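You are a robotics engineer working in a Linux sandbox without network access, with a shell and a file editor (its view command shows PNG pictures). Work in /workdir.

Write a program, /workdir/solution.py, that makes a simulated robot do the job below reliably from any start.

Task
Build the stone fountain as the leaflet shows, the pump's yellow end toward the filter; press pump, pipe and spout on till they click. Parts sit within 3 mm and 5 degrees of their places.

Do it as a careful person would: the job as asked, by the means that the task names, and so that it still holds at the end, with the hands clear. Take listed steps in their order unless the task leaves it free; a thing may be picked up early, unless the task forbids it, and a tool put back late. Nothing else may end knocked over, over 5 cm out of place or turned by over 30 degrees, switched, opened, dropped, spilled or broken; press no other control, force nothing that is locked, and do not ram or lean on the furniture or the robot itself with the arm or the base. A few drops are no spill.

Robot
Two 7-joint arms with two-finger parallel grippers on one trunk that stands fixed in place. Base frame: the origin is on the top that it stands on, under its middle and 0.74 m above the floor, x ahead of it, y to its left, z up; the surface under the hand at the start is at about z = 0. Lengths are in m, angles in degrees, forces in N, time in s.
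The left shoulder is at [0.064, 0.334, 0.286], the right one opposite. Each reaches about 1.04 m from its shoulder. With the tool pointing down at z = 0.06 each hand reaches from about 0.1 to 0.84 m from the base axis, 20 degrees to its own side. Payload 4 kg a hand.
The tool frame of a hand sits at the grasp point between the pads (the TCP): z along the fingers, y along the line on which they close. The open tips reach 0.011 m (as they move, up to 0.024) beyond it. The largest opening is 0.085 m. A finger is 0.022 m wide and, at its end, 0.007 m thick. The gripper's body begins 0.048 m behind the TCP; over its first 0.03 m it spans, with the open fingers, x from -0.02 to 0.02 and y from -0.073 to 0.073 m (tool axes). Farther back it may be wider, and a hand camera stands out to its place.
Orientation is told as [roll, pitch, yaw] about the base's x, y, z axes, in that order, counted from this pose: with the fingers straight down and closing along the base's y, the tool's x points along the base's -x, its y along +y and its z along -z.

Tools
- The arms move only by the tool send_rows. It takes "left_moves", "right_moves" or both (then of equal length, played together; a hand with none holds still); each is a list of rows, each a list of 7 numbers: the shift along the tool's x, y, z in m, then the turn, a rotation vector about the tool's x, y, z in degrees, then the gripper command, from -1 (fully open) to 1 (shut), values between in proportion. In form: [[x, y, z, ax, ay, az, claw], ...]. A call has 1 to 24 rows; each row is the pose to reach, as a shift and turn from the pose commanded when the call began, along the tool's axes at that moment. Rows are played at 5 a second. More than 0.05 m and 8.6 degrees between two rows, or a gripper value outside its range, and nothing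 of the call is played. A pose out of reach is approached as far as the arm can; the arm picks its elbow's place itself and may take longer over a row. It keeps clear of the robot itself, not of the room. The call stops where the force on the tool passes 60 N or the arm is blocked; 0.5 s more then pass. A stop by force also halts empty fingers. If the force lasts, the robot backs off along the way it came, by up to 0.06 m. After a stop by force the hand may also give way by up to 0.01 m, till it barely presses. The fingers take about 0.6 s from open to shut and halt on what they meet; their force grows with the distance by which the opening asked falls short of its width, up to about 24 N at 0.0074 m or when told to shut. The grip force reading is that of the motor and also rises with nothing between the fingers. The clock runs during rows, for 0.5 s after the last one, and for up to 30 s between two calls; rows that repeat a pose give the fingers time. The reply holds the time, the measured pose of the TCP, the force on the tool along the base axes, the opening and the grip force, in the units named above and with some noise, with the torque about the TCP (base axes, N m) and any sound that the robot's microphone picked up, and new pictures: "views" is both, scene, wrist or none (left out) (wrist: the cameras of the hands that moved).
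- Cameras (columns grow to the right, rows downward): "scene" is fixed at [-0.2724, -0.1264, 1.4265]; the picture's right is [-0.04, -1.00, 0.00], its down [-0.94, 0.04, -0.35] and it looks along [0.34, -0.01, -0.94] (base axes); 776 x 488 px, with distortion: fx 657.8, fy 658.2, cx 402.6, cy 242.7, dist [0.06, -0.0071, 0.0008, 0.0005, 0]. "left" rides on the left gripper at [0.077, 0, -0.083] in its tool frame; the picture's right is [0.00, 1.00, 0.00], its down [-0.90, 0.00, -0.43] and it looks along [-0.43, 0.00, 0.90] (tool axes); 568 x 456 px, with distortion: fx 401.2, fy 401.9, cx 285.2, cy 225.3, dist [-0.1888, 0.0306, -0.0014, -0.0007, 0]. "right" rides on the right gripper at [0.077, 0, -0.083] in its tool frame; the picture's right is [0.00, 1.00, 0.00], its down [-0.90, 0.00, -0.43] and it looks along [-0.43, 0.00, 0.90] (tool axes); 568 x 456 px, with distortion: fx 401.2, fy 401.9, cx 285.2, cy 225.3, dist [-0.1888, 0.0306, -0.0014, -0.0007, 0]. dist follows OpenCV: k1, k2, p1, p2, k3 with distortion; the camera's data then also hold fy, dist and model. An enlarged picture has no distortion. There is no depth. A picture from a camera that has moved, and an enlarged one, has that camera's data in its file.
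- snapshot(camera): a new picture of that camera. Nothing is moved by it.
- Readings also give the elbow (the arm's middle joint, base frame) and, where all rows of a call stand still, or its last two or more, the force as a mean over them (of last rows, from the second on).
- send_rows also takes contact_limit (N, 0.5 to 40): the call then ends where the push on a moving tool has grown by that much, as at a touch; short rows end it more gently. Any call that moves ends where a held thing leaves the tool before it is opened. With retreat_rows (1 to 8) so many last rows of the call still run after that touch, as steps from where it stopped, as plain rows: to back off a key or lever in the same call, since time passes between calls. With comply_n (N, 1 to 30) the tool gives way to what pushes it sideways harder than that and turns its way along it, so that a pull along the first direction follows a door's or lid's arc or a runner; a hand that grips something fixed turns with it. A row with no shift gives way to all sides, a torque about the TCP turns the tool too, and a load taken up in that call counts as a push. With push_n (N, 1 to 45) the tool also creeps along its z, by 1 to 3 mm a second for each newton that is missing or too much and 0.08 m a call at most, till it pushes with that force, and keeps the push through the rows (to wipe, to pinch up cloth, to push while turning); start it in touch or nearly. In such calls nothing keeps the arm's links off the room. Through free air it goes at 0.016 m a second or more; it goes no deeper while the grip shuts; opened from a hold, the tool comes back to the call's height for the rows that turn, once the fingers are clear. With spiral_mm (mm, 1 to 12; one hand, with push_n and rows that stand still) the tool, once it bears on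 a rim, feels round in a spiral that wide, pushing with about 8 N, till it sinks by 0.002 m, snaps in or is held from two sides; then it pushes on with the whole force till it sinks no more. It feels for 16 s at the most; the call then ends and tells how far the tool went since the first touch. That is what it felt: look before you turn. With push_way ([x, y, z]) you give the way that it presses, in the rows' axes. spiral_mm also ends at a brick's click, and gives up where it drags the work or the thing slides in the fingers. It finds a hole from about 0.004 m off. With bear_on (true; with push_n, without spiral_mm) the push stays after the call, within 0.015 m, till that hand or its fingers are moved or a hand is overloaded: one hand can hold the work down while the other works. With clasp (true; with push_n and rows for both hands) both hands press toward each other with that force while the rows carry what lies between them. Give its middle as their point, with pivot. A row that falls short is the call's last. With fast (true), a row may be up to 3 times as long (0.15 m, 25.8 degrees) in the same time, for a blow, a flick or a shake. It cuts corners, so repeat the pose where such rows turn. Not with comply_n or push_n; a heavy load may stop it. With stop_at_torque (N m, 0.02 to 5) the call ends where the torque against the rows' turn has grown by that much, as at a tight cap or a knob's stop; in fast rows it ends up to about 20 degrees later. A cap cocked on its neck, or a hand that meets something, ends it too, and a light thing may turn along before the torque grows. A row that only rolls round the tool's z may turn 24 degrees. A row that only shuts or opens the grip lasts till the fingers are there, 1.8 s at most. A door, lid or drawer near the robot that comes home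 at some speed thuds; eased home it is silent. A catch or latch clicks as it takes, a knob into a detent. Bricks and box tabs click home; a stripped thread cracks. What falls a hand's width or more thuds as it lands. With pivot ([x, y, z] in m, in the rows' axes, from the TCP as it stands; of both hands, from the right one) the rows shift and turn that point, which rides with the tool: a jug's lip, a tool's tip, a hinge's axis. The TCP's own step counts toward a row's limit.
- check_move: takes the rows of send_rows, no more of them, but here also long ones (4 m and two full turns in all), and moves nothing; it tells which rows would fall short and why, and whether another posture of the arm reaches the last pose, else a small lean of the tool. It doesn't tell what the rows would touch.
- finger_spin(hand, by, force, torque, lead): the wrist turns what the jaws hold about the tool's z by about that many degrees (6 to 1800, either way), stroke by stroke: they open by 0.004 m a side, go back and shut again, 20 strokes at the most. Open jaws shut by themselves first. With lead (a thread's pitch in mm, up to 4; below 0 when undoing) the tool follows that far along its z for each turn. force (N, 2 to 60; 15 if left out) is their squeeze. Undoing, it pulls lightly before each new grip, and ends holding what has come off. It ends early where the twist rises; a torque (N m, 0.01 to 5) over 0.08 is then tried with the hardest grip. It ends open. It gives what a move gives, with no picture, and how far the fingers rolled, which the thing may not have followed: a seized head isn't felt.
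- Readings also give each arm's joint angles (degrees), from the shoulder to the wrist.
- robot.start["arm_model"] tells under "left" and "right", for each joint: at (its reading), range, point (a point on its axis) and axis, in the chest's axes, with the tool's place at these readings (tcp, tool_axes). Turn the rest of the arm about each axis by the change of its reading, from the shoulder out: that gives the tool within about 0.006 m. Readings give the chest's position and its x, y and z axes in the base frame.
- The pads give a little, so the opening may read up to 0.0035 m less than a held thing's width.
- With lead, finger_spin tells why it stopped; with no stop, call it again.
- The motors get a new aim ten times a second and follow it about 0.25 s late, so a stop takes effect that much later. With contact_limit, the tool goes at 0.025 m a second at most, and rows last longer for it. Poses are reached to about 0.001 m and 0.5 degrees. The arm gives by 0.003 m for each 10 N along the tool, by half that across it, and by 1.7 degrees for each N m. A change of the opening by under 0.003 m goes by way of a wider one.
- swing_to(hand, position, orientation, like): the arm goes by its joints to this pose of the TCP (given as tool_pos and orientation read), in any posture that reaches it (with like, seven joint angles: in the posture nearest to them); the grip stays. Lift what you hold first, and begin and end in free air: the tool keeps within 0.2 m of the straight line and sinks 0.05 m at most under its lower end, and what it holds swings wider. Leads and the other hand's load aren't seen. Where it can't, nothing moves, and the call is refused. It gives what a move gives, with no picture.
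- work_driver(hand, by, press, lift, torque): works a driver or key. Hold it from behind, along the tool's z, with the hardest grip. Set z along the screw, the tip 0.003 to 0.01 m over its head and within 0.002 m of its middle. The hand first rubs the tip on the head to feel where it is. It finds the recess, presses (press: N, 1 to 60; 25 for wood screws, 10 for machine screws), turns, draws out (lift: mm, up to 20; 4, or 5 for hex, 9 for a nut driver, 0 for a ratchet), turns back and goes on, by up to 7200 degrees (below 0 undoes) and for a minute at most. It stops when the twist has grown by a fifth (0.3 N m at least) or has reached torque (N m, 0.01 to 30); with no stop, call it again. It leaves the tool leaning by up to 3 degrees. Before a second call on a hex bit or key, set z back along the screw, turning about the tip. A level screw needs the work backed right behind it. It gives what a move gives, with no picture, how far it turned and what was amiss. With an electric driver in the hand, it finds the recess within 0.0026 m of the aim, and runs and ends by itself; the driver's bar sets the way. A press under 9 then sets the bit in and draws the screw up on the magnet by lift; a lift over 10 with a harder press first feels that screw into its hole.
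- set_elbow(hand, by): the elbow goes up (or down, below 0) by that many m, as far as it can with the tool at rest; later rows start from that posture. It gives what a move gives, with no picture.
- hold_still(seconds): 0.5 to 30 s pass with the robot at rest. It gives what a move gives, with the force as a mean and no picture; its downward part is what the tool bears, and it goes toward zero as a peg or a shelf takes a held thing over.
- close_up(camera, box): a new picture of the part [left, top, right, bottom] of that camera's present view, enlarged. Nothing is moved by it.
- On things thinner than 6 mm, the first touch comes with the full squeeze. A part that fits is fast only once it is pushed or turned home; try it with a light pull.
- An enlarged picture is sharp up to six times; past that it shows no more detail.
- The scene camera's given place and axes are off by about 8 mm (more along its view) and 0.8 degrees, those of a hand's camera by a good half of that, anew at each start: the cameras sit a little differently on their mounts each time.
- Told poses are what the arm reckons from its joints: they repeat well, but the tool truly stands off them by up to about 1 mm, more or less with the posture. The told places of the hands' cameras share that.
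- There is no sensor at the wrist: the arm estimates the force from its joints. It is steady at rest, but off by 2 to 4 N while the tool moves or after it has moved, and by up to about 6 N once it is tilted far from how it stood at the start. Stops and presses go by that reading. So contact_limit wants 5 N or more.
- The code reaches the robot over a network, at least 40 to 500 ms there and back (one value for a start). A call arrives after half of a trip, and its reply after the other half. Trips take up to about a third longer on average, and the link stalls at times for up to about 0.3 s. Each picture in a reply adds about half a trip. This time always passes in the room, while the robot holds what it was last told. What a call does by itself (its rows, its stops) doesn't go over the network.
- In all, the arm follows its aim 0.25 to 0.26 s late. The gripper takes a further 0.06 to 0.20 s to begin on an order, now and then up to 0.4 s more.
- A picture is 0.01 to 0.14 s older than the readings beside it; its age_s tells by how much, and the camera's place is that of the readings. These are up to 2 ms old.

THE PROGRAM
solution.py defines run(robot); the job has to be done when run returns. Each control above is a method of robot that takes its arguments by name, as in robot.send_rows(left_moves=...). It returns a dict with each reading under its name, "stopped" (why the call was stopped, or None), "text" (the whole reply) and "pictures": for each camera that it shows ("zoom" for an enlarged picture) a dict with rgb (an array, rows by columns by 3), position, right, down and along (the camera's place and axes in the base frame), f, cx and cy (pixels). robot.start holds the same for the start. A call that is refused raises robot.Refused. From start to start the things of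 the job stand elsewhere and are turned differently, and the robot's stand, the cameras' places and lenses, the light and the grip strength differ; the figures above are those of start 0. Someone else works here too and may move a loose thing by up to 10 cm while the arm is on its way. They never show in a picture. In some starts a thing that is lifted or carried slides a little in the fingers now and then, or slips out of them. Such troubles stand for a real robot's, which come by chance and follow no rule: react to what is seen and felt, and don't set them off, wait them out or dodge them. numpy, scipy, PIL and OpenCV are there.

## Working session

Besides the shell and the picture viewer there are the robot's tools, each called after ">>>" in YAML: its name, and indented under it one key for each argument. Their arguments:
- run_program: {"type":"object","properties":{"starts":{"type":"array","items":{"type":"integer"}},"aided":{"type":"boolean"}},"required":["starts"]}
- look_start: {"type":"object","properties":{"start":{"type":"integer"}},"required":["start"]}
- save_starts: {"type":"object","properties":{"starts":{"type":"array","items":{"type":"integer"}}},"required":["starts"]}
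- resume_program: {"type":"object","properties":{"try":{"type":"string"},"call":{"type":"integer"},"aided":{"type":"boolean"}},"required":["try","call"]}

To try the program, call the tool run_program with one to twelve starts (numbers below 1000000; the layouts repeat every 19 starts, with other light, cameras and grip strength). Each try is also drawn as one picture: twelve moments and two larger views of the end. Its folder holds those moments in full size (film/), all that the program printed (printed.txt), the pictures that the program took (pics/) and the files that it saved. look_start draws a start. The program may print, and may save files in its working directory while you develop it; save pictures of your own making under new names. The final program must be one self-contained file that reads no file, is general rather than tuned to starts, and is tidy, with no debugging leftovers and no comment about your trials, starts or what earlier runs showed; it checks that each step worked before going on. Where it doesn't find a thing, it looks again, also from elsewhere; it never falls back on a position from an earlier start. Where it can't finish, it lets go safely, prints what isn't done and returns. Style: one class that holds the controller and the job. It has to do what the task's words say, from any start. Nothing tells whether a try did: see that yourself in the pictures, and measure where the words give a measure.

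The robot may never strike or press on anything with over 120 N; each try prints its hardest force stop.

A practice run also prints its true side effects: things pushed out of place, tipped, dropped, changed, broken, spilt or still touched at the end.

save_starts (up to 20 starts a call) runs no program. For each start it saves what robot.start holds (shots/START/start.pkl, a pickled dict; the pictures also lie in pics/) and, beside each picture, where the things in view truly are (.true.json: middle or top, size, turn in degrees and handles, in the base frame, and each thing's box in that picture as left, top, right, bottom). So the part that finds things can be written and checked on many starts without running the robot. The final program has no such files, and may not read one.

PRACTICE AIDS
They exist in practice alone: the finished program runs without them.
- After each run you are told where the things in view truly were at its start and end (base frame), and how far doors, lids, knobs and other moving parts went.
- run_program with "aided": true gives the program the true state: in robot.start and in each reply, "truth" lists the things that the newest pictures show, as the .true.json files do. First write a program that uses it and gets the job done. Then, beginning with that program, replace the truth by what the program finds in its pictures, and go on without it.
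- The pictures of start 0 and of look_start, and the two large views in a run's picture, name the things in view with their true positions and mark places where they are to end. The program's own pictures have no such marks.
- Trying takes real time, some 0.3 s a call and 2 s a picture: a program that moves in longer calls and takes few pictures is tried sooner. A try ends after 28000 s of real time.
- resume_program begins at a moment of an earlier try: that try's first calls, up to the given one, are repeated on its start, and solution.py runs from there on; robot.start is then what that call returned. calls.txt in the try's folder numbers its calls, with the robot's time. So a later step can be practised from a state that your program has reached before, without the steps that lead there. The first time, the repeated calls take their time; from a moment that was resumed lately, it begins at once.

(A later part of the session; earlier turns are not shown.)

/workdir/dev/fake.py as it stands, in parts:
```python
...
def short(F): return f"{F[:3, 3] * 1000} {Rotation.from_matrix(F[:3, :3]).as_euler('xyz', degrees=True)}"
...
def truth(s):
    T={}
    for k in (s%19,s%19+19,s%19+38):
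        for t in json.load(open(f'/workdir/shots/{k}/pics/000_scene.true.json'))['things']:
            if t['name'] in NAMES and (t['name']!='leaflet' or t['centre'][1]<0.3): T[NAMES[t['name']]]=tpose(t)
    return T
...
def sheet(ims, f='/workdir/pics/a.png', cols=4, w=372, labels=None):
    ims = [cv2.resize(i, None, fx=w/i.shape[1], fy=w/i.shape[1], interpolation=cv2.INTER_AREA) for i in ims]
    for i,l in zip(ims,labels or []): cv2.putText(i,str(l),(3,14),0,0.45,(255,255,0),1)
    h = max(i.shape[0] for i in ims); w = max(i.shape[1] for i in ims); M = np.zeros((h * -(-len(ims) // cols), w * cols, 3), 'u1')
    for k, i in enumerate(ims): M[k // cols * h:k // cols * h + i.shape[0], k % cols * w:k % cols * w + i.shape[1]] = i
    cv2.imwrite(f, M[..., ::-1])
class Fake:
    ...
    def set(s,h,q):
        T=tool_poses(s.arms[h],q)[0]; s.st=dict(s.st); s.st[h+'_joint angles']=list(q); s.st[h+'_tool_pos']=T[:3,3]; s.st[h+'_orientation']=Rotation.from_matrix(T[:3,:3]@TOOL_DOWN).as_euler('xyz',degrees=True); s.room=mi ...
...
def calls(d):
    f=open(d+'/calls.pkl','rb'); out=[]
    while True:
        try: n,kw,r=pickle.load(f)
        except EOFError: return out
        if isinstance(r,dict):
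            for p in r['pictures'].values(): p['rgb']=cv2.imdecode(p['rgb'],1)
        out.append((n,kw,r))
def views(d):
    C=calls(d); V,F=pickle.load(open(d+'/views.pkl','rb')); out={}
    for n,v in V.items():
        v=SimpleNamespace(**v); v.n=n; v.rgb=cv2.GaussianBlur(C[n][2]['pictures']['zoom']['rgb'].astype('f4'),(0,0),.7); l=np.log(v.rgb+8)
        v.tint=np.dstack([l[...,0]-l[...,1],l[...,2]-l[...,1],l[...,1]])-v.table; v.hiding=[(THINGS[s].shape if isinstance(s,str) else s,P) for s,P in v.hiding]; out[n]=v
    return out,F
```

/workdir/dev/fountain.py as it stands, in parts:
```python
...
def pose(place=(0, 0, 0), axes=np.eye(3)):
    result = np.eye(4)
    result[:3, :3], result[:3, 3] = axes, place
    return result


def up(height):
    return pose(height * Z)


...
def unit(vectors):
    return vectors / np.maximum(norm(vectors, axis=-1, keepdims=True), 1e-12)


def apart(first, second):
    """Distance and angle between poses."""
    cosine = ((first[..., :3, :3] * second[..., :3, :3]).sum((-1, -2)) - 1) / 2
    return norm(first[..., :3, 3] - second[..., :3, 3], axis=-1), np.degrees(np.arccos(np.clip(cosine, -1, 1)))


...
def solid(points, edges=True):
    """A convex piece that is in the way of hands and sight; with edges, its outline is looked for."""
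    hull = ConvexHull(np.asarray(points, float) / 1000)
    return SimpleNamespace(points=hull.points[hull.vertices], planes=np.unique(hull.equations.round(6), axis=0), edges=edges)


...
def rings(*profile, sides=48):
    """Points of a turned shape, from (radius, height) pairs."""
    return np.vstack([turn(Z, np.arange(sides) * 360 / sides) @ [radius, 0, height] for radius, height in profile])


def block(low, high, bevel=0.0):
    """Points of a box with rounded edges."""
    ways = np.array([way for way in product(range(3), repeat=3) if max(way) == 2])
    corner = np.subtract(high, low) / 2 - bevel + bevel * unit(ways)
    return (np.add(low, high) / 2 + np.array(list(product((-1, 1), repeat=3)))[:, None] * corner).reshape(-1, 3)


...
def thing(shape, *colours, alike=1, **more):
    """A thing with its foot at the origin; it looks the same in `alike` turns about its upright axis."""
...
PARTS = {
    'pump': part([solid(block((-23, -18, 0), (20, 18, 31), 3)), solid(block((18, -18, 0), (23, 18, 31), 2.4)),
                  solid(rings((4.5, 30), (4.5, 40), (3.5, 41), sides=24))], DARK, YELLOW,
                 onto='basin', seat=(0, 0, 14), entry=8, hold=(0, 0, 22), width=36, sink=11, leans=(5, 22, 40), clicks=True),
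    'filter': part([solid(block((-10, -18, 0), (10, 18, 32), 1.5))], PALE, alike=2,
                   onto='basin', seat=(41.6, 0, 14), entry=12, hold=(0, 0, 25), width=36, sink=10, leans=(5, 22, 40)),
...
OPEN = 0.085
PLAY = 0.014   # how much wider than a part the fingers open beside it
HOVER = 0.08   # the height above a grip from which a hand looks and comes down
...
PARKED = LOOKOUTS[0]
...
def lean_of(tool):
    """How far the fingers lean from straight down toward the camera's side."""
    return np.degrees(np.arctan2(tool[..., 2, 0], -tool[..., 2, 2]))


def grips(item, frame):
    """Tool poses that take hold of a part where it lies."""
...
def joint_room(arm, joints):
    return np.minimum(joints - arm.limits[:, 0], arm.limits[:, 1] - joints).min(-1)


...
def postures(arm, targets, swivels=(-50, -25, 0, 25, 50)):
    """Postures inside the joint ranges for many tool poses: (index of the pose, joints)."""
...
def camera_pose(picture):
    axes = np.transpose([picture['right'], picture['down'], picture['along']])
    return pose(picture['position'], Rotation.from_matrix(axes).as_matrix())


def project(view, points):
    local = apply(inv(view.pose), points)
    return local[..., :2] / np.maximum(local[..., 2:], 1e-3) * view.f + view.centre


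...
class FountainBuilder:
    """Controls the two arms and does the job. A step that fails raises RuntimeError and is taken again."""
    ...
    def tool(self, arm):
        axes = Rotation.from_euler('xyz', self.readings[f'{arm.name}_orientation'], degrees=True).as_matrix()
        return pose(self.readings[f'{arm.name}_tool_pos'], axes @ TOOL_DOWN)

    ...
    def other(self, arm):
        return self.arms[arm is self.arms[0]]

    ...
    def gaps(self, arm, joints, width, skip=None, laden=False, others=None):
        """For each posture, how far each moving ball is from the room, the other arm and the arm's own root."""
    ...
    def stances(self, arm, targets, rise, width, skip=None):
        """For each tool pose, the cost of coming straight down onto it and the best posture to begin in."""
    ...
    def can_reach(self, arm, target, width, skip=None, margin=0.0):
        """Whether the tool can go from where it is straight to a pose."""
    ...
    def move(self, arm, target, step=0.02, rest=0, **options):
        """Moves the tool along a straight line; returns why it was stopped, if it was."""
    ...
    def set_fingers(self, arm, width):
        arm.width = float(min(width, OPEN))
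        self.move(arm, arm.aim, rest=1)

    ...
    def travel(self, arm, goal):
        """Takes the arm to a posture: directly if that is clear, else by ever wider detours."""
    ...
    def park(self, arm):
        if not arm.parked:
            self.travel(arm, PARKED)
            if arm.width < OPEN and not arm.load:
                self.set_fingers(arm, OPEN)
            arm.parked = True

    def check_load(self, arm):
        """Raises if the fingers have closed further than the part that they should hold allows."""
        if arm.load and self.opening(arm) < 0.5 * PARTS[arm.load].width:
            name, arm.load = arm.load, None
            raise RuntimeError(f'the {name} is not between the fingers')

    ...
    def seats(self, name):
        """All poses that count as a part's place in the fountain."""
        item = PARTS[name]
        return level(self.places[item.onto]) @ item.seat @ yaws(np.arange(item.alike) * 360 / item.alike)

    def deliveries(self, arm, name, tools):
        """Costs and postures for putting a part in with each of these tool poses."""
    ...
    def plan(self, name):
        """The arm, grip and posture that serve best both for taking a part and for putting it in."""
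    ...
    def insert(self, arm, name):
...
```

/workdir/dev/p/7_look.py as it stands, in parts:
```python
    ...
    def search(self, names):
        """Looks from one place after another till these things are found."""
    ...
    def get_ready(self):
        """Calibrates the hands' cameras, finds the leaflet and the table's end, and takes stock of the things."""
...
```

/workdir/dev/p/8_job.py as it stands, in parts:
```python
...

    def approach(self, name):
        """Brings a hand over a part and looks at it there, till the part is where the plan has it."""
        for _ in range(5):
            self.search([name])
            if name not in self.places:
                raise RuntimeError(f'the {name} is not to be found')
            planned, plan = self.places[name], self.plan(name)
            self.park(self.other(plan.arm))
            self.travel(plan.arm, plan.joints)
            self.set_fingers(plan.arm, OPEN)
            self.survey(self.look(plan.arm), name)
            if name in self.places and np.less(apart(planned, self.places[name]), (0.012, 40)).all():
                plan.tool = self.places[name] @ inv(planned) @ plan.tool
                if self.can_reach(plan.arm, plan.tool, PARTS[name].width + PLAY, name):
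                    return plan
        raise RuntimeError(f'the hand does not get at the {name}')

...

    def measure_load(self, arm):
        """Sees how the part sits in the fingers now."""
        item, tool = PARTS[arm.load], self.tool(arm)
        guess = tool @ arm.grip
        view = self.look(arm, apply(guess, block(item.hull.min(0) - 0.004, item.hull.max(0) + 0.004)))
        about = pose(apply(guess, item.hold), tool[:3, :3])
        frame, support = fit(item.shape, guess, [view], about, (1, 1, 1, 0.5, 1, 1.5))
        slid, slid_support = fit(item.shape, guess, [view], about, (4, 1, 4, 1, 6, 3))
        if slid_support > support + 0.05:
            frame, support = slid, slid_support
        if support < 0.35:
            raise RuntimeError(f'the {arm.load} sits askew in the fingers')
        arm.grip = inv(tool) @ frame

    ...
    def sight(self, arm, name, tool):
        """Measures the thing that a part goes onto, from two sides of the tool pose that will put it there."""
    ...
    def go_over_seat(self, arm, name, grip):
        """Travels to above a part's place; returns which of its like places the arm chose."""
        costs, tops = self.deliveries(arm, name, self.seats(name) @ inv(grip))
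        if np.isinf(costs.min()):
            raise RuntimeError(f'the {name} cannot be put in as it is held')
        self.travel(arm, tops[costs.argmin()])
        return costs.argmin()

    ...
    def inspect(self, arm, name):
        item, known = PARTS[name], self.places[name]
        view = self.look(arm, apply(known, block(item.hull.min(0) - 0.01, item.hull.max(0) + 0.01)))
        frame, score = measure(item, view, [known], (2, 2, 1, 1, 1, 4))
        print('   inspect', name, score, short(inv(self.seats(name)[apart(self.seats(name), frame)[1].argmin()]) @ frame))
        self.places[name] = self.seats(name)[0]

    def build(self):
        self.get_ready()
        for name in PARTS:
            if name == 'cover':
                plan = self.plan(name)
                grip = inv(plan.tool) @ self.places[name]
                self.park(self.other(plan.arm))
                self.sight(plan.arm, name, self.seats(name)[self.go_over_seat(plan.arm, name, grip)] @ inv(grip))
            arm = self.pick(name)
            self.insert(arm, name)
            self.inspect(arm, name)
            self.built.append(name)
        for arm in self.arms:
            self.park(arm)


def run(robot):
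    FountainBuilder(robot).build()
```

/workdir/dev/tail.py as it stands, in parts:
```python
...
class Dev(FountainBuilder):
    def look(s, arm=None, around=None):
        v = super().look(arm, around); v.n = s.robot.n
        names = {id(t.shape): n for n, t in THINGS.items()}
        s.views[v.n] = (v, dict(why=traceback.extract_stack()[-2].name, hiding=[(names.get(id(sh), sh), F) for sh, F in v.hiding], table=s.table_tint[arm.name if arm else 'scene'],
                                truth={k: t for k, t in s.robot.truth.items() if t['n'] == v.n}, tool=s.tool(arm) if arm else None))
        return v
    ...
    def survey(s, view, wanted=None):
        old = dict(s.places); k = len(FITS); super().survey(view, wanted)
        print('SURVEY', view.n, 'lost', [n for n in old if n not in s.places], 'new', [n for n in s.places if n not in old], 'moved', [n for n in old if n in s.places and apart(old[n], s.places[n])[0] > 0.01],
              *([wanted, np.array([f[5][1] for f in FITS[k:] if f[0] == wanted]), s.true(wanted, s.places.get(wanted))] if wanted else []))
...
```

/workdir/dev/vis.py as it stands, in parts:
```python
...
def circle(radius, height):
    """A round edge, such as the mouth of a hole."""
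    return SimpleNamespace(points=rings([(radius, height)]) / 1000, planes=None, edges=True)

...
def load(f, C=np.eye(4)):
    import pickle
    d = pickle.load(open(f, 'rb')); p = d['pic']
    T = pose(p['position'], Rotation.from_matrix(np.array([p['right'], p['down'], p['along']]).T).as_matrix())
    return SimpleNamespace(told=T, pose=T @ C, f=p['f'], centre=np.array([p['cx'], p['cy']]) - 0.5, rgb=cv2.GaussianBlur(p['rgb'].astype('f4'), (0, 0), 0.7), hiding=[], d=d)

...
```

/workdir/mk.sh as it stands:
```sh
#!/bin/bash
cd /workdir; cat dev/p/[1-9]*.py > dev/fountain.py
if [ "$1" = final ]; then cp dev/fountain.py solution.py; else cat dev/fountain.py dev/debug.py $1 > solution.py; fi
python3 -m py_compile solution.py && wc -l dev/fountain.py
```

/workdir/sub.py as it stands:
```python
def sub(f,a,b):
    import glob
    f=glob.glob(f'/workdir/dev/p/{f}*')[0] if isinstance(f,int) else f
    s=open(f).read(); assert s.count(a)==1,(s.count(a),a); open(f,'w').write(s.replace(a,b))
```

```bash
cd /workdir && cat > dev/t_plan.py <<'EOF'
import sys; sys.path.insert(0,'dev')
from fake import *
import time
def setup(s):
    P=truth(s); b=FountainBuilder(Fake(s)); del b.places['unseen']; b.places.update(P)
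    b.places.update(wall=pose((P['leaflet'][0,3]+0.11)*X), side=pose((P['basin'][1,3]-0.59)*Y))
    for a in b.arms: b.readings=b.robot.set(a.name,PARKED); a.aim=b.tool(a)
    return b
if __name__=='__main__':
  for s in range(9):
    b=setup(s); o=[]
    for n,item in PARTS.items():
        if n in b.places:
            d=[]
            for arm in b.arms:
                tools=grips(item,b.places[n]); c,t=b.stances(arm,tools,HOVER,item.width+PLAY,n)
                ends=b.seats(n)[:,None]@inv(b.places[n])@tools; e,_=b.deliveries(arm,n,ends.reshape(-1,4,4))
                d.append(f'{c.min():.1f}/{e.min():.1f}')
            try: p=b.plan(n); o.append(f'{n[:4]} {p.arm.name[0]}{p.cost:.0f}@{lean_of(p.tool):.0f}'+(str(d) if p.cost>8 else ''))
            except RuntimeError: o.append(f'{n[:4].upper()} {d}')
        b.places[n]=b.seats(n)[0]; b.built.append(n)
    print(s,*o)
EOF
python3 dev/t_plan.py; grep -E "PLAN|SURVEY" runs/014_start4/log.txt
```

```text
0 pump l7@29 FILT ['inf/2.8', 'inf/3.9'] pipe l1@15 cove l4@36 blac r6@43 red  r12@22['4.4/2.3', '6.8/2.7'] GREE ['inf/2.2', '2.9/3.1'] whit l7@22 spou l2@15
1 pump r5@29 filt r4@15 pipe r1@15 cove l3@36 blac l3@43 red  l6@36 gree l6@22 whit r8@36 spou l2@15
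2 pump l4@22 FILT ['inf/2.7', 'inf/3.0'] pipe l1@15 cove r3@36 blac r3@36 red  r5@36 gree r7@22 WHIT ['inf/2.0', 'inf/2.0'] spou r2@15
3 pump l5@29 filt l4@22 pipe r1@15 cove r3@36 blac r4@36 red  r5@36 gree r10@36['3.6/2.2', '3.2/2.9'] whit l6@22 spou r2@15
4 pump l4@29 FILT ['inf/2.7', 'inf/3.3'] pipe r1@15 cove l3@36 blac r5@29 red  l5@29 gree l7@22 whit r7@29 spou r2@15
5 pump r5@22 filt r6@29 pipe l1@15 cove r3@36 blac l6@29 red  l7@29 gree r8@22 whit l5@22 spou l2@15
6 pump r5@15 filt r5@15 pipe l1@15 cove l3@36 blac r5@29 red  l5@29 gree r7@22 whit l5@29 spou l2@15
7 pump l5@15 filt r6@22 pipe r1@15 cove l3@36 blac l4@36 red  r9@43['inf/2.1', '4.8/1.8'] gree l5@29 whit r7@22 spou r2@15
8 pump l6@22 filt l5@15 pipe r1@15 cove r3@36 blac r6@36 red  r7@36 gree l5@22 whit l7@22 spou l2@15
SURVEY 4 lost [] new ['spout', 'green stone', 'white stone', 'black stone', 'basin'] moved []
SURVEY 6 lost [] new ['stand', 'pipe'] moved []
SURVEY 8 lost [] new ['red stone'] moved []
SURVEY 11 lost [] new ['pump', 'cover'] moved []
SURVEY 13 lost [] new [] moved []
SURVEY 15 lost [] new ['filter'] moved []
PLAN pump left cost 5.0 lean 29 [-37.  36. -45. 122.   6.  52. 131.] 0.2s
SURVEY 18 lost [] new [] moved [] pump [0.91 0.91] err [-0.33  0.53 -0.99] yaw -0.2 tilt 0.2/0 foot 0.0
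    t = time.process_time(); p = super().plan(name, *a); print('PLAN', name, p.arm.name, f'cost {p.cost:.1f} lean {lean_of(p.tool):.0f}', p.joints.round(), f'{time.process_time() - t:.1f}s'); return p
```

```bash
cd /workdir && cat > /tmp/t.py <<'EOF'
import sys; sys.path.insert(0,'/workdir/dev')
from t_plan import *
for s in range(9): print(s,{n[:4]:(F[:2,3]*1000).round().astype(int).tolist() for n,F in truth(s).items()})
b=setup(0); print(b.arms[0].limits, b.arms[0].points)
for s,n in ((0,'filter'),(2,'filter'),(2,'white stone'),(4,'filter'),(0,'green stone')):
    b=setup(s); item=PARTS[n]; print(s,n,short(b.places[n]))
    for k in PARTS:
        if k==n: break
        b.places[k]=b.seats(k)[0]
    for arm in b.arms:
        tools=grips(item,b.places[n])
        idx,q=postures(arm,tools,(-75,-50,-25,0,25,50,75))
        if not len(idx): print('  ',arm.name,'no posture'); continue
        g=b.gaps(arm,q,item.width+PLAY,n,others=PARKED); room=joint_room(arm,q)
        o=[]
        for i in np.unique(idx):
            k=np.flatnonzero(idx==i); k=k[np.minimum(g[k].min(1)*1000+6,room[k]).argmax()]
            o.append(f'{i}:{lean_of(tools[i]):.0f} r{room[k]:.0f} g{g[k].min()*1000:.0f}@{g[k].argmin()+4}')
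        print('  ',arm.name,*o)
EOF
python3 /tmp/t.py
```

```text
0 {'basi': [260, -185], 'filt': [104, -87], 'cove': [293, 240], 'blac': [246, -602], 'red ': [226, -359], 'gree': [20, -460], 'whit': [344, -408], 'pump': [127, -14], 'pipe': [268, -8], 'spou': [356, -16], 'leaf': [498, -189], 'stan': [268, -8]}
1 {'basi': [386, -81], 'filt': [256, 203], 'cove': [530, 273], 'blac': [476, -465], 'red ': [85, -207], 'gree': [253, -308], 'whit': [219, -424], 'pump': [141, 235], 'pipe': [363, 121], 'spou': [356, -363], 'leaf': [626, -128], 'stan': [363, 121]}
2 {'basi': [375, 30], 'filt': [131, 274], 'cove': [407, 385], 'blac': [383, -212], 'red ': [158, -23], 'gree': [432, -354], 'whit': [64, -204], 'pump': [505, 215], 'pipe': [366, 195], 'spou': [474, -189], 'leaf': [627, -58], 'stan': [366, 195]}
3 {'basi': [347, -190], 'filt': [165, -124], 'cove': [262, 192], 'blac': [422, -532], 'red ': [295, -389], 'gree': [142, -471], 'whit': [180, -252], 'pump': [523, 82], 'pipe': [325, -7], 'spou': [447, -34], 'leaf': [621, -240], 'stan': [325, -7]}
4 {'basi': [367, -86], 'filt': [115, 179], 'cove': [453, 337], 'blac': [422, -357], 'red ': [172, -224], 'gree': [302, -374], 'whit': [273, -273], 'pump': [287, 261], 'pipe': [265, 96], 'spou': [483, -254], 'leaf': [630, -191], 'stan': [265, 96]}
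5 {'basi': [291, -32], 'filt': [57, 181], 'cove': [433, 317], 'blac': [413, -380], 'red ': [95, -212], 'gree': [305, -426], 'whit': [429, -248], 'pump': [237, 181], 'pipe': [328, 136], 'spou': [296, -265], 'leaf': [583, -72], 'stan': [328, 136]}
6 {'basi': [373, -106], 'filt': [199, 248], 'cove': [563, 280], 'blac': [405, -506], 'red ': [189, -328], 'gree': [294, -415], 'whit': [457, -317], 'pump': [231, 185], 'pipe': [393, 129], 'spou': [165, -68], 'leaf': [621, -140], 'stan': [393, 129]}
7 {'basi': [379, -80], 'filt': [138, 206], 'cove': [496, 278], 'blac': [368, -335], 'red ': [176, -272], 'gree': [203, -437], 'whit': [466, -252], 'pump': [217, 49], 'pipe': [299, 109], 'spou': [452, -354], 'stan': [299, 109], 'leaf': [615, -141]}
8 {'basi': [364, -86], 'filt': [193, -63], 'cove': [409, 269], 'blac': [334, -528], 'red ': [185, -292], 'gree': [302, -268], 'whit': [444, -261], 'pump': [157, -173], 'pipe': [351, 90], 'spou': [292, -349], 'leaf': [630, -254], 'stan': [351, 90]}
[[-175.  175.]
 [-126.  126.]
 [-175.  175.]
 [   2.  145.]
 [-175.  175.]
 [-117.  117.]
 [-175.  175.]] [[0.06 0.33 0.16]
 [0.06 0.34 0.29]
 [0.06 0.34 0.5 ]
 [0.06 0.34 0.71]
 [0.06 0.33 0.91]
 [0.06 0.33 1.02]
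 [0.06 0.33 1.19]]
0 filter [104. -87.   0.] [ 0.  0. 53.]
   left 0:8 r18 g-17@25 1:15 r23 g-20@28 2:22 r19 g-23@23 3:29 r13 g-26@23 4:36 r5 g-29@23 5:43 r3 g-28@23 6:8 r35 g-12@24 7:15 r34 g-5@17 8:22 r16 g-6@10 9:29 r10 g-30@10 10:36 r4 g-46@10 11:43 r24 g-48@10
   right 0:8 r7 g-17@25 1:15 r5 g-20@28 2:22 r20 g-23@23 3:29 r23 g-26@23 4:36 r25 g-29@23 5:43 r6 g-28@23
2 filter [131. 274.   0.] [  0.   0. 137.]
   left 10:36 r5 g-2@31 11:43 r13 g14@31
   right 0:8 r43 g-87@10 1:15 r36 g-109@10 2:22 r21 g-113@10 3:29 r19 g-104@30 6:8 r47 g-50@31 7:15 r42 g-46@31 8:22 r37 g-36@31 9:29 r57 g-22@31 10:36 r55 g-7@31 11:43 r35 g9@31
2 white stone [  64. -204.    0.] [ 0.  0. -8.]
   left 0:8 r41 g-25@10 1:15 r62 g-14@10 2:22 r43 g-10@24 3:29 r41 g-7@24 4:36 r40 g-2@24 5:43 r39 g3@24 6:8 r30 g-18@10 7:15 r25 g-6@10 8:22 r20 g1@25 9:29 r14 g-10@8 10:36 r8 g-11@8 11:43 r21 g-35@7
   right 11:43 r6 g4@12
4 filter [115. 179.   0.] [   0.    0. -107.]
   left 2:22 r6 g-19@10 3:29 r11 g-29@10 4:36 r17 g-38@10 5:43 r18 g-47@10
   right 0:8 r37 g17@18 1:15 r37 g-8@10 2:22 r30 g-19@10 3:29 r24 g-30@10 4:36 r17 g-39@10 5:43 r12 g-47@10 6:8 r25 g-21@10 7:15 r3 g-43@10 8:22 r2 g-57@10 9:29 r14 g-59@10 10:36 r8 g-49@10
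0 green stone [  20. -460.    0.] [  0.   0. -84.]
   left 7:15 r14 g-85@10 8:22 r9 g-102@10 9:29 r38 g-99@10 10:36 r41 g-78@10 11:43 r40 g-52@11
   right 3:29 r9 g5@18 4:36 r11 g5@18 5:43 r20 g5@12
```

```bash
cd /workdir && cat > /tmp/t.py <<'EOF'
import sys; sys.path.insert(0,'/workdir/dev')
from fake import *
ims=[];L=[]
for s in (0,1,2,3,4,5,6,7,19,20,21,22):
    st=pickle.load(open(f'shots/{s}/start.pkl','rb')); p=st['pictures']['scene']
    v=SimpleNamespace(pose=camera_pose(p),f=p['f'],centre=np.array([p['cx'],p['cy']]))
    im=p['rgb'].copy(); c=project(v,np.array([[0,0,0.]]))[0]
    for u in project(v,np.vstack([rings((0.045,0),sides=16),[[0,0,z] for z in (0,.1,.2,.3,.4)]])): cv2.circle(im,tuple(u.round().astype(int).tolist()),1,(255,0,255),-1)
    M=np.array([[1.4,0,180-1.4*c[0]],[0,1.4,170-1.4*c[1]]]); ims.append(cv2.warpAffine(im,M,(360,300))); L.append(f"{s} {np.round(p['position'],2)}")
sheet(ims,cols=4,w=360,labels=L)
EOF
python3 /tmp/t.py
```

```text
(no output)
```

View /workdir/pics/a.png

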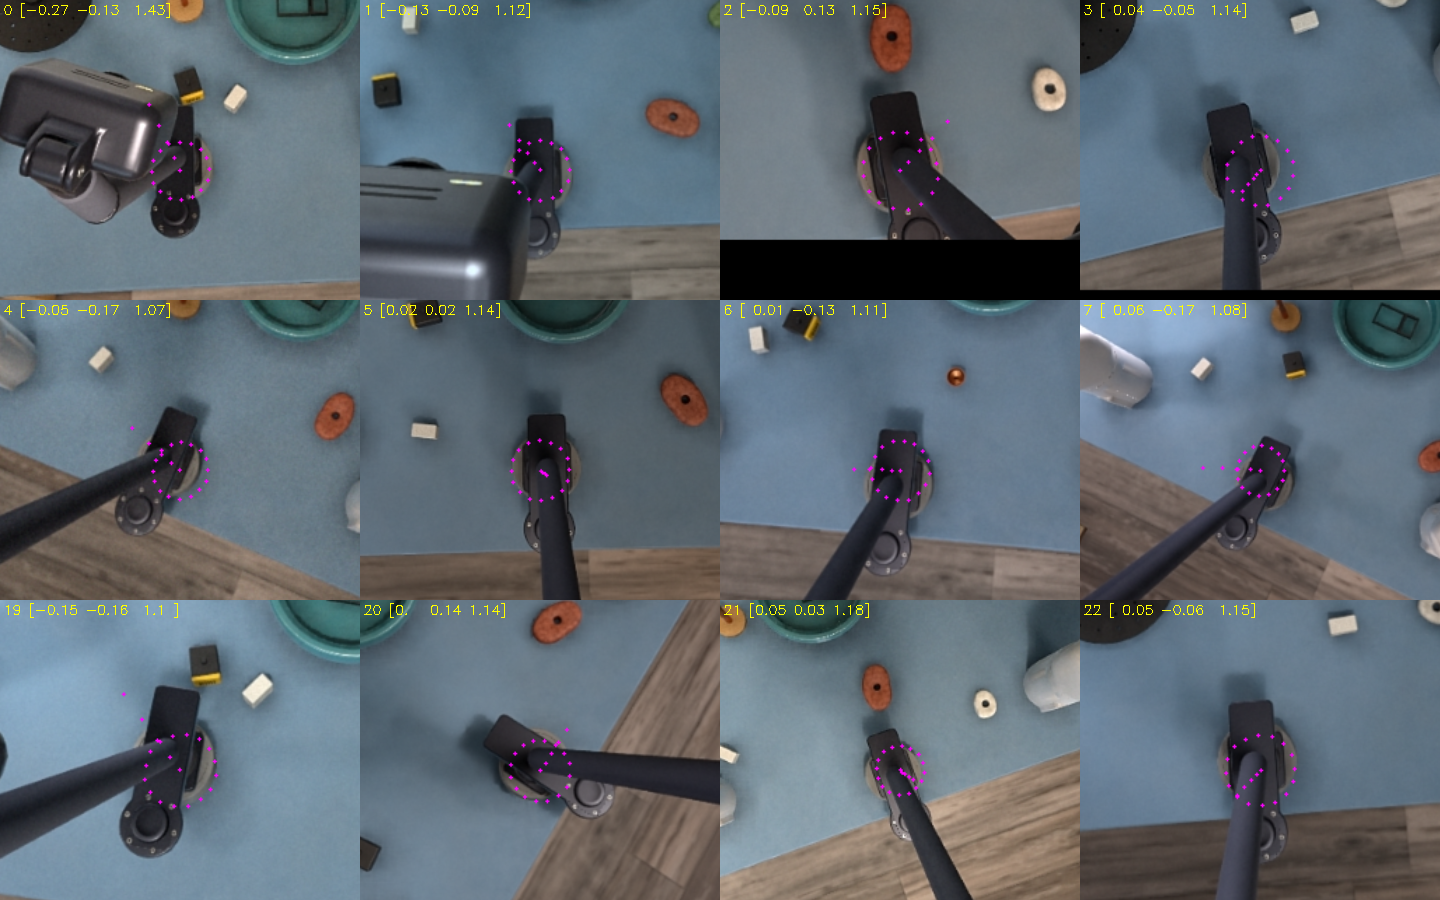

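```bash
cd /workdir && cat > /tmp/t.py <<'EOF'
import sys; sys.path.insert(0,'/workdir/dev')
from fake import *
V,F=views('runs/013_start4'); ims=[]
sh=[solid(rings((45,0),(45,30))),solid(block((-120,-24,60),(70,24,75))),solid(np.vstack([rings((16,75)),rings((16,800))+[-140,0,0]]))]
for n in (8,15,6):
    v=V[n]; c=project(v,np.array([[0,0,0.05]]))[0]; im=(255*(v.rgb/255)**.7).astype('u1'); k=2.6
    M=np.array([[k,0,240-k*c[0]],[0,k,260-k*c[1]]]); im=cv2.warpAffine(im,M,(480,520),flags=cv2.INTER_CUBIC)
    for p in sh:
        u=project(v,p.points)*k+M[:,2]; cv2.polylines(im,[cv2.convexHull(u.astype('i4'))],True,(255,0,255),1)
    ims.append(im)
sheet(ims,cols=3,w=480)
EOF
python3 /tmp/t.py
```

```text
(no output)
```

View /workdir/pics/a.png

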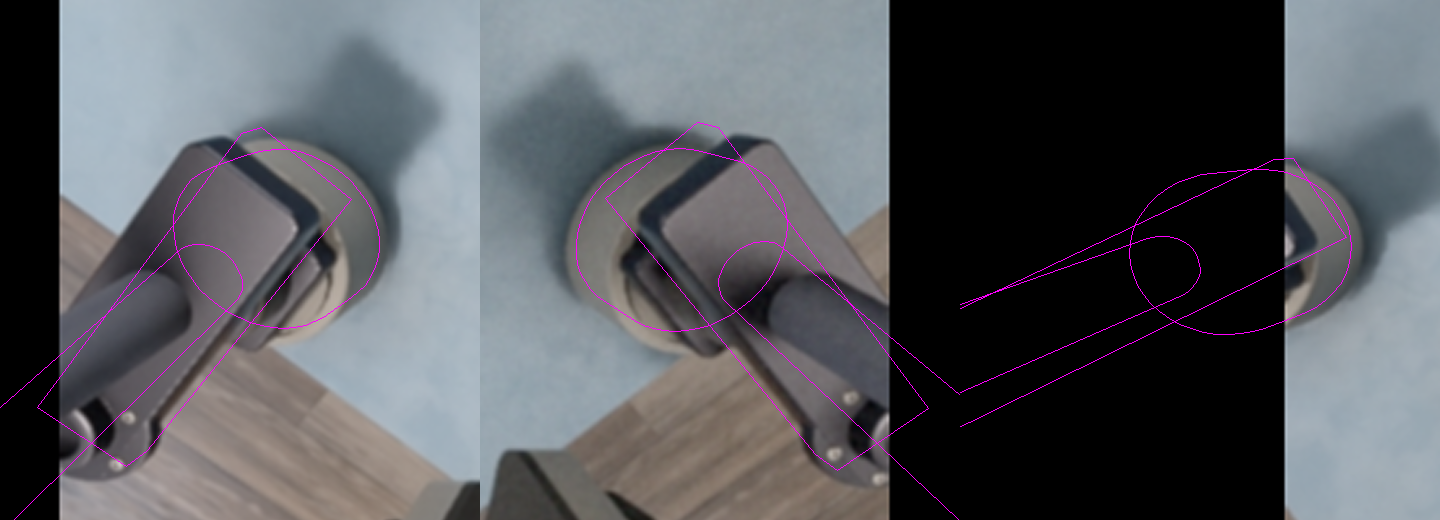

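```bash
cd /workdir && cat > /tmp/t.py <<'EOF'
import sys; sys.path.insert(0,'/workdir/dev')
from fake import *
V,F=views('runs/013_start4')
def ray(n,u):
    v=V[n]; c=project(v,np.array([[0,0,0.05]]))[0]; p=(np.array(u)-[240,260])/2.6+c
    return v.pose[:3,3],unit(v.pose[:3,:3]@np.append((p-v.centre)/v.f,1))
def tri(*R):
    A=sum(np.eye(3)-np.outer(d,d) for o,d in R); b=sum((np.eye(3)-np.outer(d,d))@o for o,d in R); return np.linalg.solve(A,b)*1000
print(tri(ray(8,(193,143)),ray(15,(180,228))),tri(ray(8,(303,232)),ray(15,(290,140))),tri(ray(8,(320,212)),ray(15,(262,135))),tri(ray(8,(150,310)),ray(15,(328,312))))
EOF
python3 /tmp/t.py
```

```text
[ 69.27  25.78 104.5 ] [ 66.71 -25.7  101.48] [ 70.71 -23.21  89.67] [ -7.99   1.51 104.48]
```

```bash
cd /workdir && cat > /tmp/e.py <<'EOF'
import sys; sys.path.insert(0,'/workdir')
from sub import sub
sub(2,'''    'mast': thing([solid(block((-120, -45, 0), (85, 45, 100)), False), solid(block((-300, -40, 0), (20, 40, 800)), False),
                   solid(block((-300, -120, 650), (-30, 120, 900)), False)]),
''','''    'mast': thing([solid(rings((50, 0), (50, 50), (42, 88), sides=16), False), solid(block((-120, -26, 88), (72, 26, 104)), False),
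                   solid(block((-300, -20, 100), (15, 20, 800)), False), solid(block((-300, -120, 650), (-30, 120, 900)), False)]),
''')
EOF
python3 /tmp/e.py && ./mk.sh dev/tail.py
```

```text
1099 dev/fountain.py
```

>>> run_program:
  starts: [6]
  aided: true

```text
start 6: the program ran to its end; ended at 53 s after 22 calls; force stops 0; side effects: none; picture: runs/015_start6/film.png
truly, at the start (base frame, m): fountain basin middle [0.373, -0.106, 0.032], turned -102.0 degrees; filter block middle [0.199, 0.248, 0.016], turned 106.0 degrees; basin cover middle [0.562, 0.281, 0.01], turned -102.0 degrees; large black stone middle [0.405, -0.506, 0.012], turned -117.0 degrees; red stone middle [0.189, -0.328, 0.011], turned -121.0 degrees; green stone middle [0.294, -0.415, 0.01], turned -175.0 degrees; small white stone middle [0.457, -0.317, 0.009], turned -81.0 degrees; cordless pump middle [0.231, 0.186, 0.021], turned -107.0 degrees; copper pipe middle [0.393, 0.129, 0.071], turned 70.0 degrees; copper spout middle [0.165, -0.068, 0.012], turned -108.0 degrees; leaflet middle [0.621, -0.14, 0.133], turned -90.0 degrees; peg stand middle [0.393, 0.129, 0.015], turned 70.0 degrees
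truly, at the end (base frame, m): fountain basin middle [0.373, -0.106, 0.032], turned -102.0 degrees; filter block middle [0.199, 0.248, 0.016], turned 106.0 degrees; basin cover middle [0.562, 0.281, 0.01], turned -102.0 degrees; large black stone middle [0.405, -0.506, 0.012], turned -117.0 degrees; green stone middle [0.294, -0.415, 0.01], turned -175.0 degrees; small white stone middle [0.457, -0.317, 0.009], turned -81.0 degrees; cordless pump middle [0.144, 0.206, 0.021], turned -107.0 degrees; copper pipe middle [0.393, 0.129, 0.071], turned 70.0 degrees; copper spout middle [0.165, -0.068, 0.012], turned -108.0 degrees; peg stand middle [0.393, 0.129, 0.015], turned 70.0 degrees
built; 0; cpu 10; raise RuntimeError(f'the {name} is not between the fingers'); RuntimeError: the pump is not between the fingers
```

```bash
cd /workdir && tail -n +12 runs/015_start6/log.txt | head -22; cat > /tmp/t.py <<'EOF'
import sys; sys.path.insert(0,'/workdir/dev')
from fake import *
for k,(n,kw,r) in enumerate(calls('runs/015_start6')):
    t=[t for t in r.get('truth') or [] if 'pump' in t['name']]
    if k>14: print(k,n,r.get('time'),t and t[0]['centre'])
EOF
python3 /tmp/t.py; cat runs/015_start6/printed.txt | tail -5
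```

```text
SURVEY 5 lost [] new ['stand', 'pump', 'pipe'] moved []
SURVEY 7 lost [] new [] moved []
SURVEY 10 lost [] new ['cover'] moved []
SURVEY 12 lost [] new ['filter'] moved []
SURVEY 14 lost [] new [] moved []
PLAN pump right cost 4.9 lean 15 [ 71.  34.  -0. 100.  -1.  31.   2.] 0.2s
  [15] t40 swing l [304.9 368.4 469.9] F[0.3, -0.7, 1.6] o85.3/0  dq 2 q [-26 -25   1 100 -14  84  49]  
  [16] t43 swing r [ 448.8 -131.   332.7] F[0.2, -0.3, -0.5] o85.3/0  dq 1 q [ 22   5   0 100  -8  57  25]  
  [17] t46 swing r [230.2 183.4 114. ] F[1.0, 0.5, -2.4] o85.3/0  dq 1 q [ 71  34  -1 100   0  30   0]  
  [18] t47 send_ r [230.5 183.4 114.3] F[0.7, 0.7, -1.9] o85.3/0    
SURVEY 19 lost [] new [] moved [] pump [0.89 0.89] err [-0.89 -0.23 -1.09] yaw -0.7 tilt 0.5/0 foot 0.0
  [20] t50 send_ r [229.9 183.9  69.1] F[1.4, 0.0, -0.8] o50.0/0 {'contact_limit': 10}   
  [21] t52 send_ r [230.  183.5  34.4] F[0.8, -0.5, -0.1] o50.0/0 {'contact_limit': 8}   
  [22] t53 send_ r [229.9 183.8  34.5] F[0.4, 0.6, -0.6] o0.0/34    
EXC Traceback (most recent call last):
  File "solution.py", line 1168, in run
    try: b.build()
         ~~~~~~~^^
  File "solution.py", line 1090, in build
    arm = self.pick(name)
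  File "solution.py", line 981, in pick
    self.check_load(arm)
15 swing_to 40.2 [0.231, 0.186, 0.021]
16 swing_to 43.1 [0.231, 0.186, 0.021]
17 swing_to 46.1 [0.231, 0.186, 0.021]
18 send_rows 47.1 [0.231, 0.186, 0.021]
19 close_up None [0.231, 0.186, 0.021]
20 send_rows 49.8 [0.144, 0.206, 0.021]
21 send_rows 51.9 [0.144, 0.206, 0.021]
22 send_rows 53.3 [0.144, 0.206, 0.021]
built; 0; cpu 10; raise RuntimeError(f'the {name} is not between the fingers'); RuntimeError: the pump is not between the fingers
```

View /workdir/runs/015_start6/film.png

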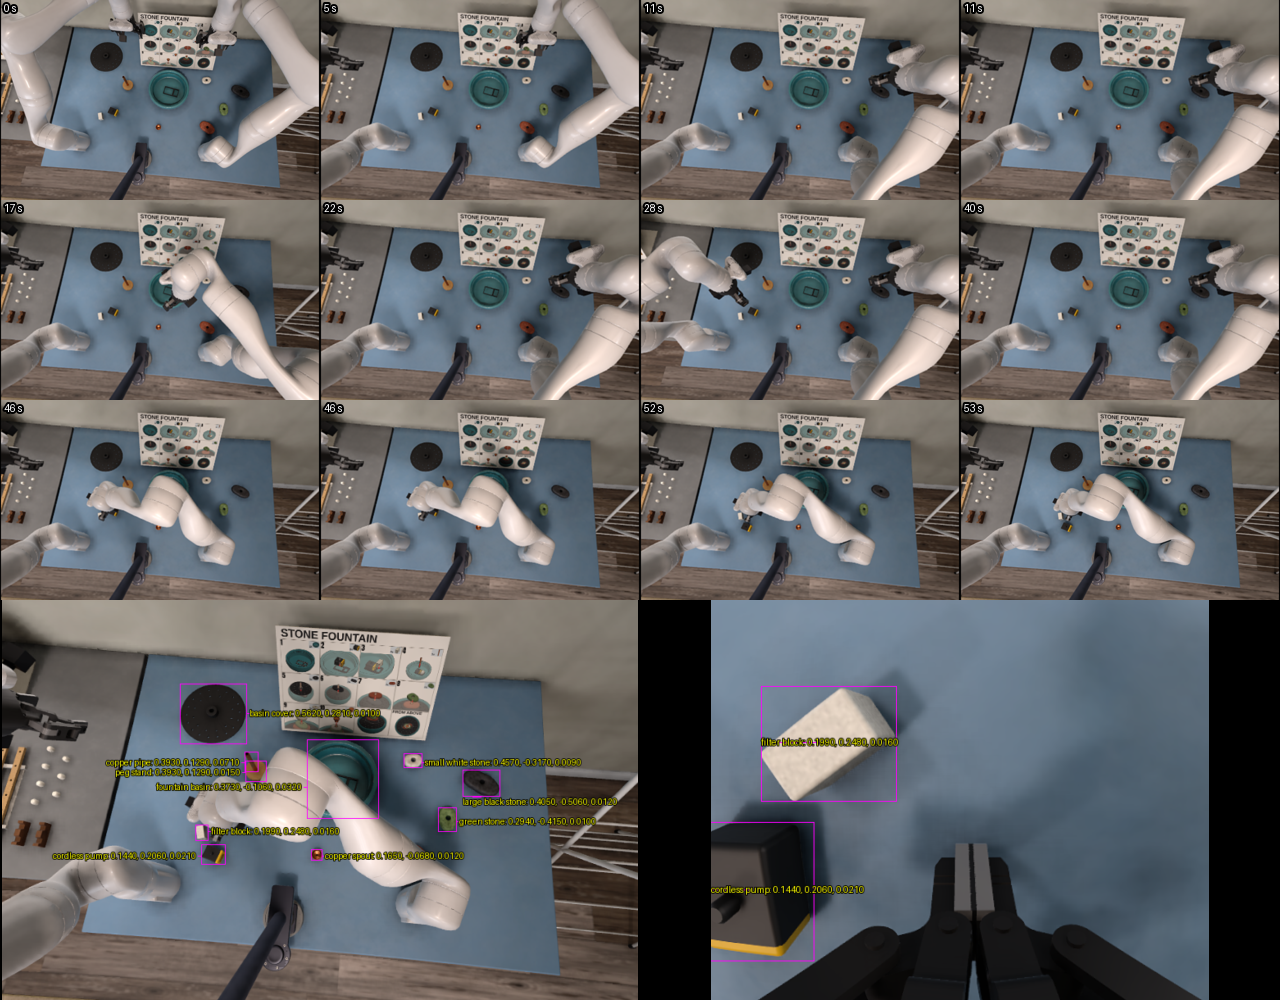

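```bash
cd /workdir && cat > /tmp/e.py <<'EOF'
import sys; sys.path.insert(0,'/workdir')
from sub import sub
s=open('dev/p/8_job.py').read()
a=s.index('    def approach(self'); b=s.index('    def measure_load')
s=s[:a]+'''    def approach(self, name, plan):
        """Brings a hand down round a part, looking at each stage; returns whether the part stayed where the plan has it."""
        arm, width = plan.arm, PARTS[name].width + PLAY
        grip = inv(self.places[name]) @ plan.tool
        self.park(self.other(arm))
        self.travel(arm, plan.joints)
        self.set_fingers(arm, OPEN)
        for height in (0.035, 0, None):
            self.survey(self.look(arm), name)
            if name not in self.places:
                return False
            planned, plan.tool = plan.tool, self.places[name] @ grip
            if height is None:
                return apart(self.tool(arm), plan.tool)[0] < 0.004
            if apart(planned, plan.tool)[0] > 0.015 or not self.can_reach(arm, plan.tool, width, name):
                return False
            arm.width = width
            self.move(arm, up(height) @ plan.tool, rest=1, contact_limit=10)

    def pick(self, name):
        self.search([name])
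        if name not in self.places:
            raise RuntimeError(f'the {name} is not to be found')
        plan = self.plan(name)
        arm = plan.arm
        if not self.approach(name, plan):
            raise RuntimeError(f'the {name} is not where the hand went')
        arm.grip = inv(self.tool(arm)) @ self.places.pop(name)
        self.set_fingers(arm, 0)
        arm.load = name
        self.check_load(arm)
        if self.move(arm, up(HOVER) @ arm.aim, step=0.01):
            self.check_load(arm)
            raise RuntimeError(f'the {name} does not come up')
        self.check_load(arm)
        self.measure_load(arm)
        return arm

'''+s[b:]
a=s.index('    def build(self'); b=s.index('def run(')
s=s[:a]+'''    def put_in(self, name):
        if name == 'cover':
            self.search([name])
            plan = self.plan(name)
            grip = inv(plan.tool) @ self.places[name]
            self.park(self.other(plan.arm))
            self.sight(plan.arm, name, self.seats(name)[self.go_over_seat(plan.arm, name, grip)] @ inv(grip))
        arm = self.pick(name)
        self.insert(arm, name)
        self.inspect(arm, name)
        self.built.append(name)

    def recover(self):
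        for arm in self.arms:
            if arm.load:
                raise SystemError('holding')
            if not arm.parked:
                self.move(arm, up(0.08) @ arm.aim, contact_limit=10)
                self.set_fingers(arm, OPEN)
                self.survey(self.look(arm))

    def build(self):
        self.get_ready()
        for name in PARTS:
            for _ in range(3):
                try:
                    self.put_in(name)
                    break
                except RuntimeError as setback:
                    print('setback:', setback)
                    self.recover()
            else:
                return
        for arm in self.arms:
            self.park(arm)


'''+s[b:]
open('dev/p/8_job.py','w').write(s)
EOF
python3 /tmp/e.py && ./mk.sh dev/tail.py
```

```text
1124 dev/fountain.py
```

>>> run_program:
  starts: [6]
  aided: true

```text
start 6: the program ran to its end; ended at 157 s after 130 calls; force stops 0; side effects: fountain filter is still touched; picture: runs/016_start6/film.png
truly, at the start (base frame, m): fountain basin middle [0.373, -0.106, 0.032], turned -102.0 degrees; filter block middle [0.199, 0.248, 0.016], turned 106.0 degrees; basin cover middle [0.562, 0.281, 0.01], turned -102.0 degrees; large black stone middle [0.405, -0.506, 0.012], turned -117.0 degrees; red stone middle [0.189, -0.328, 0.011], turned -121.0 degrees; green stone middle [0.294, -0.415, 0.01], turned -175.0 degrees; small white stone middle [0.457, -0.317, 0.009], turned -81.0 degrees; cordless pump middle [0.231, 0.186, 0.021], turned -107.0 degrees; copper pipe middle [0.393, 0.129, 0.071], turned 70.0 degrees; copper spout middle [0.165, -0.068, 0.012], turned -108.0 degrees; leaflet middle [0.621, -0.14, 0.133], turned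 -90.0 degrees; peg stand middle [0.393, 0.129, 0.015], turned 70.0 degrees
truly, at the end (base frame, m): fountain basin middle [0.373, -0.106, 0.032], turned -102.0 degrees; filter block middle [0.211, -0.244, 1.3], turned -13.0 degrees; basin cover middle [0.562, 0.281, 0.01], turned -102.0 degrees; large black stone middle [0.405, -0.506, 0.012], turned -117.0 degrees; red stone middle [0.189, -0.328, 0.011], turned -121.0 degrees; green stone middle [0.294, -0.415, 0.01], turned -175.0 degrees; small white stone middle [0.457, -0.317, 0.009], turned -81.0 degrees; cordless pump middle [0.373, -0.106, 0.035], turned -101.0 degrees; copper pipe middle [0.393, 0.129, 0.071], turned 70.0 degrees; copper spout middle [0.165, -0.068, 0.012], turned -108.0 degrees
built; 1; cpu 20; setback: the pump is not where the hand went; setback: the right arm has no clear way; raise RuntimeError(f'the {arm.name} arm has no clear way'); RuntimeError: the right arm has no clear way; raise SystemError('holding'); SystemError: holding
```

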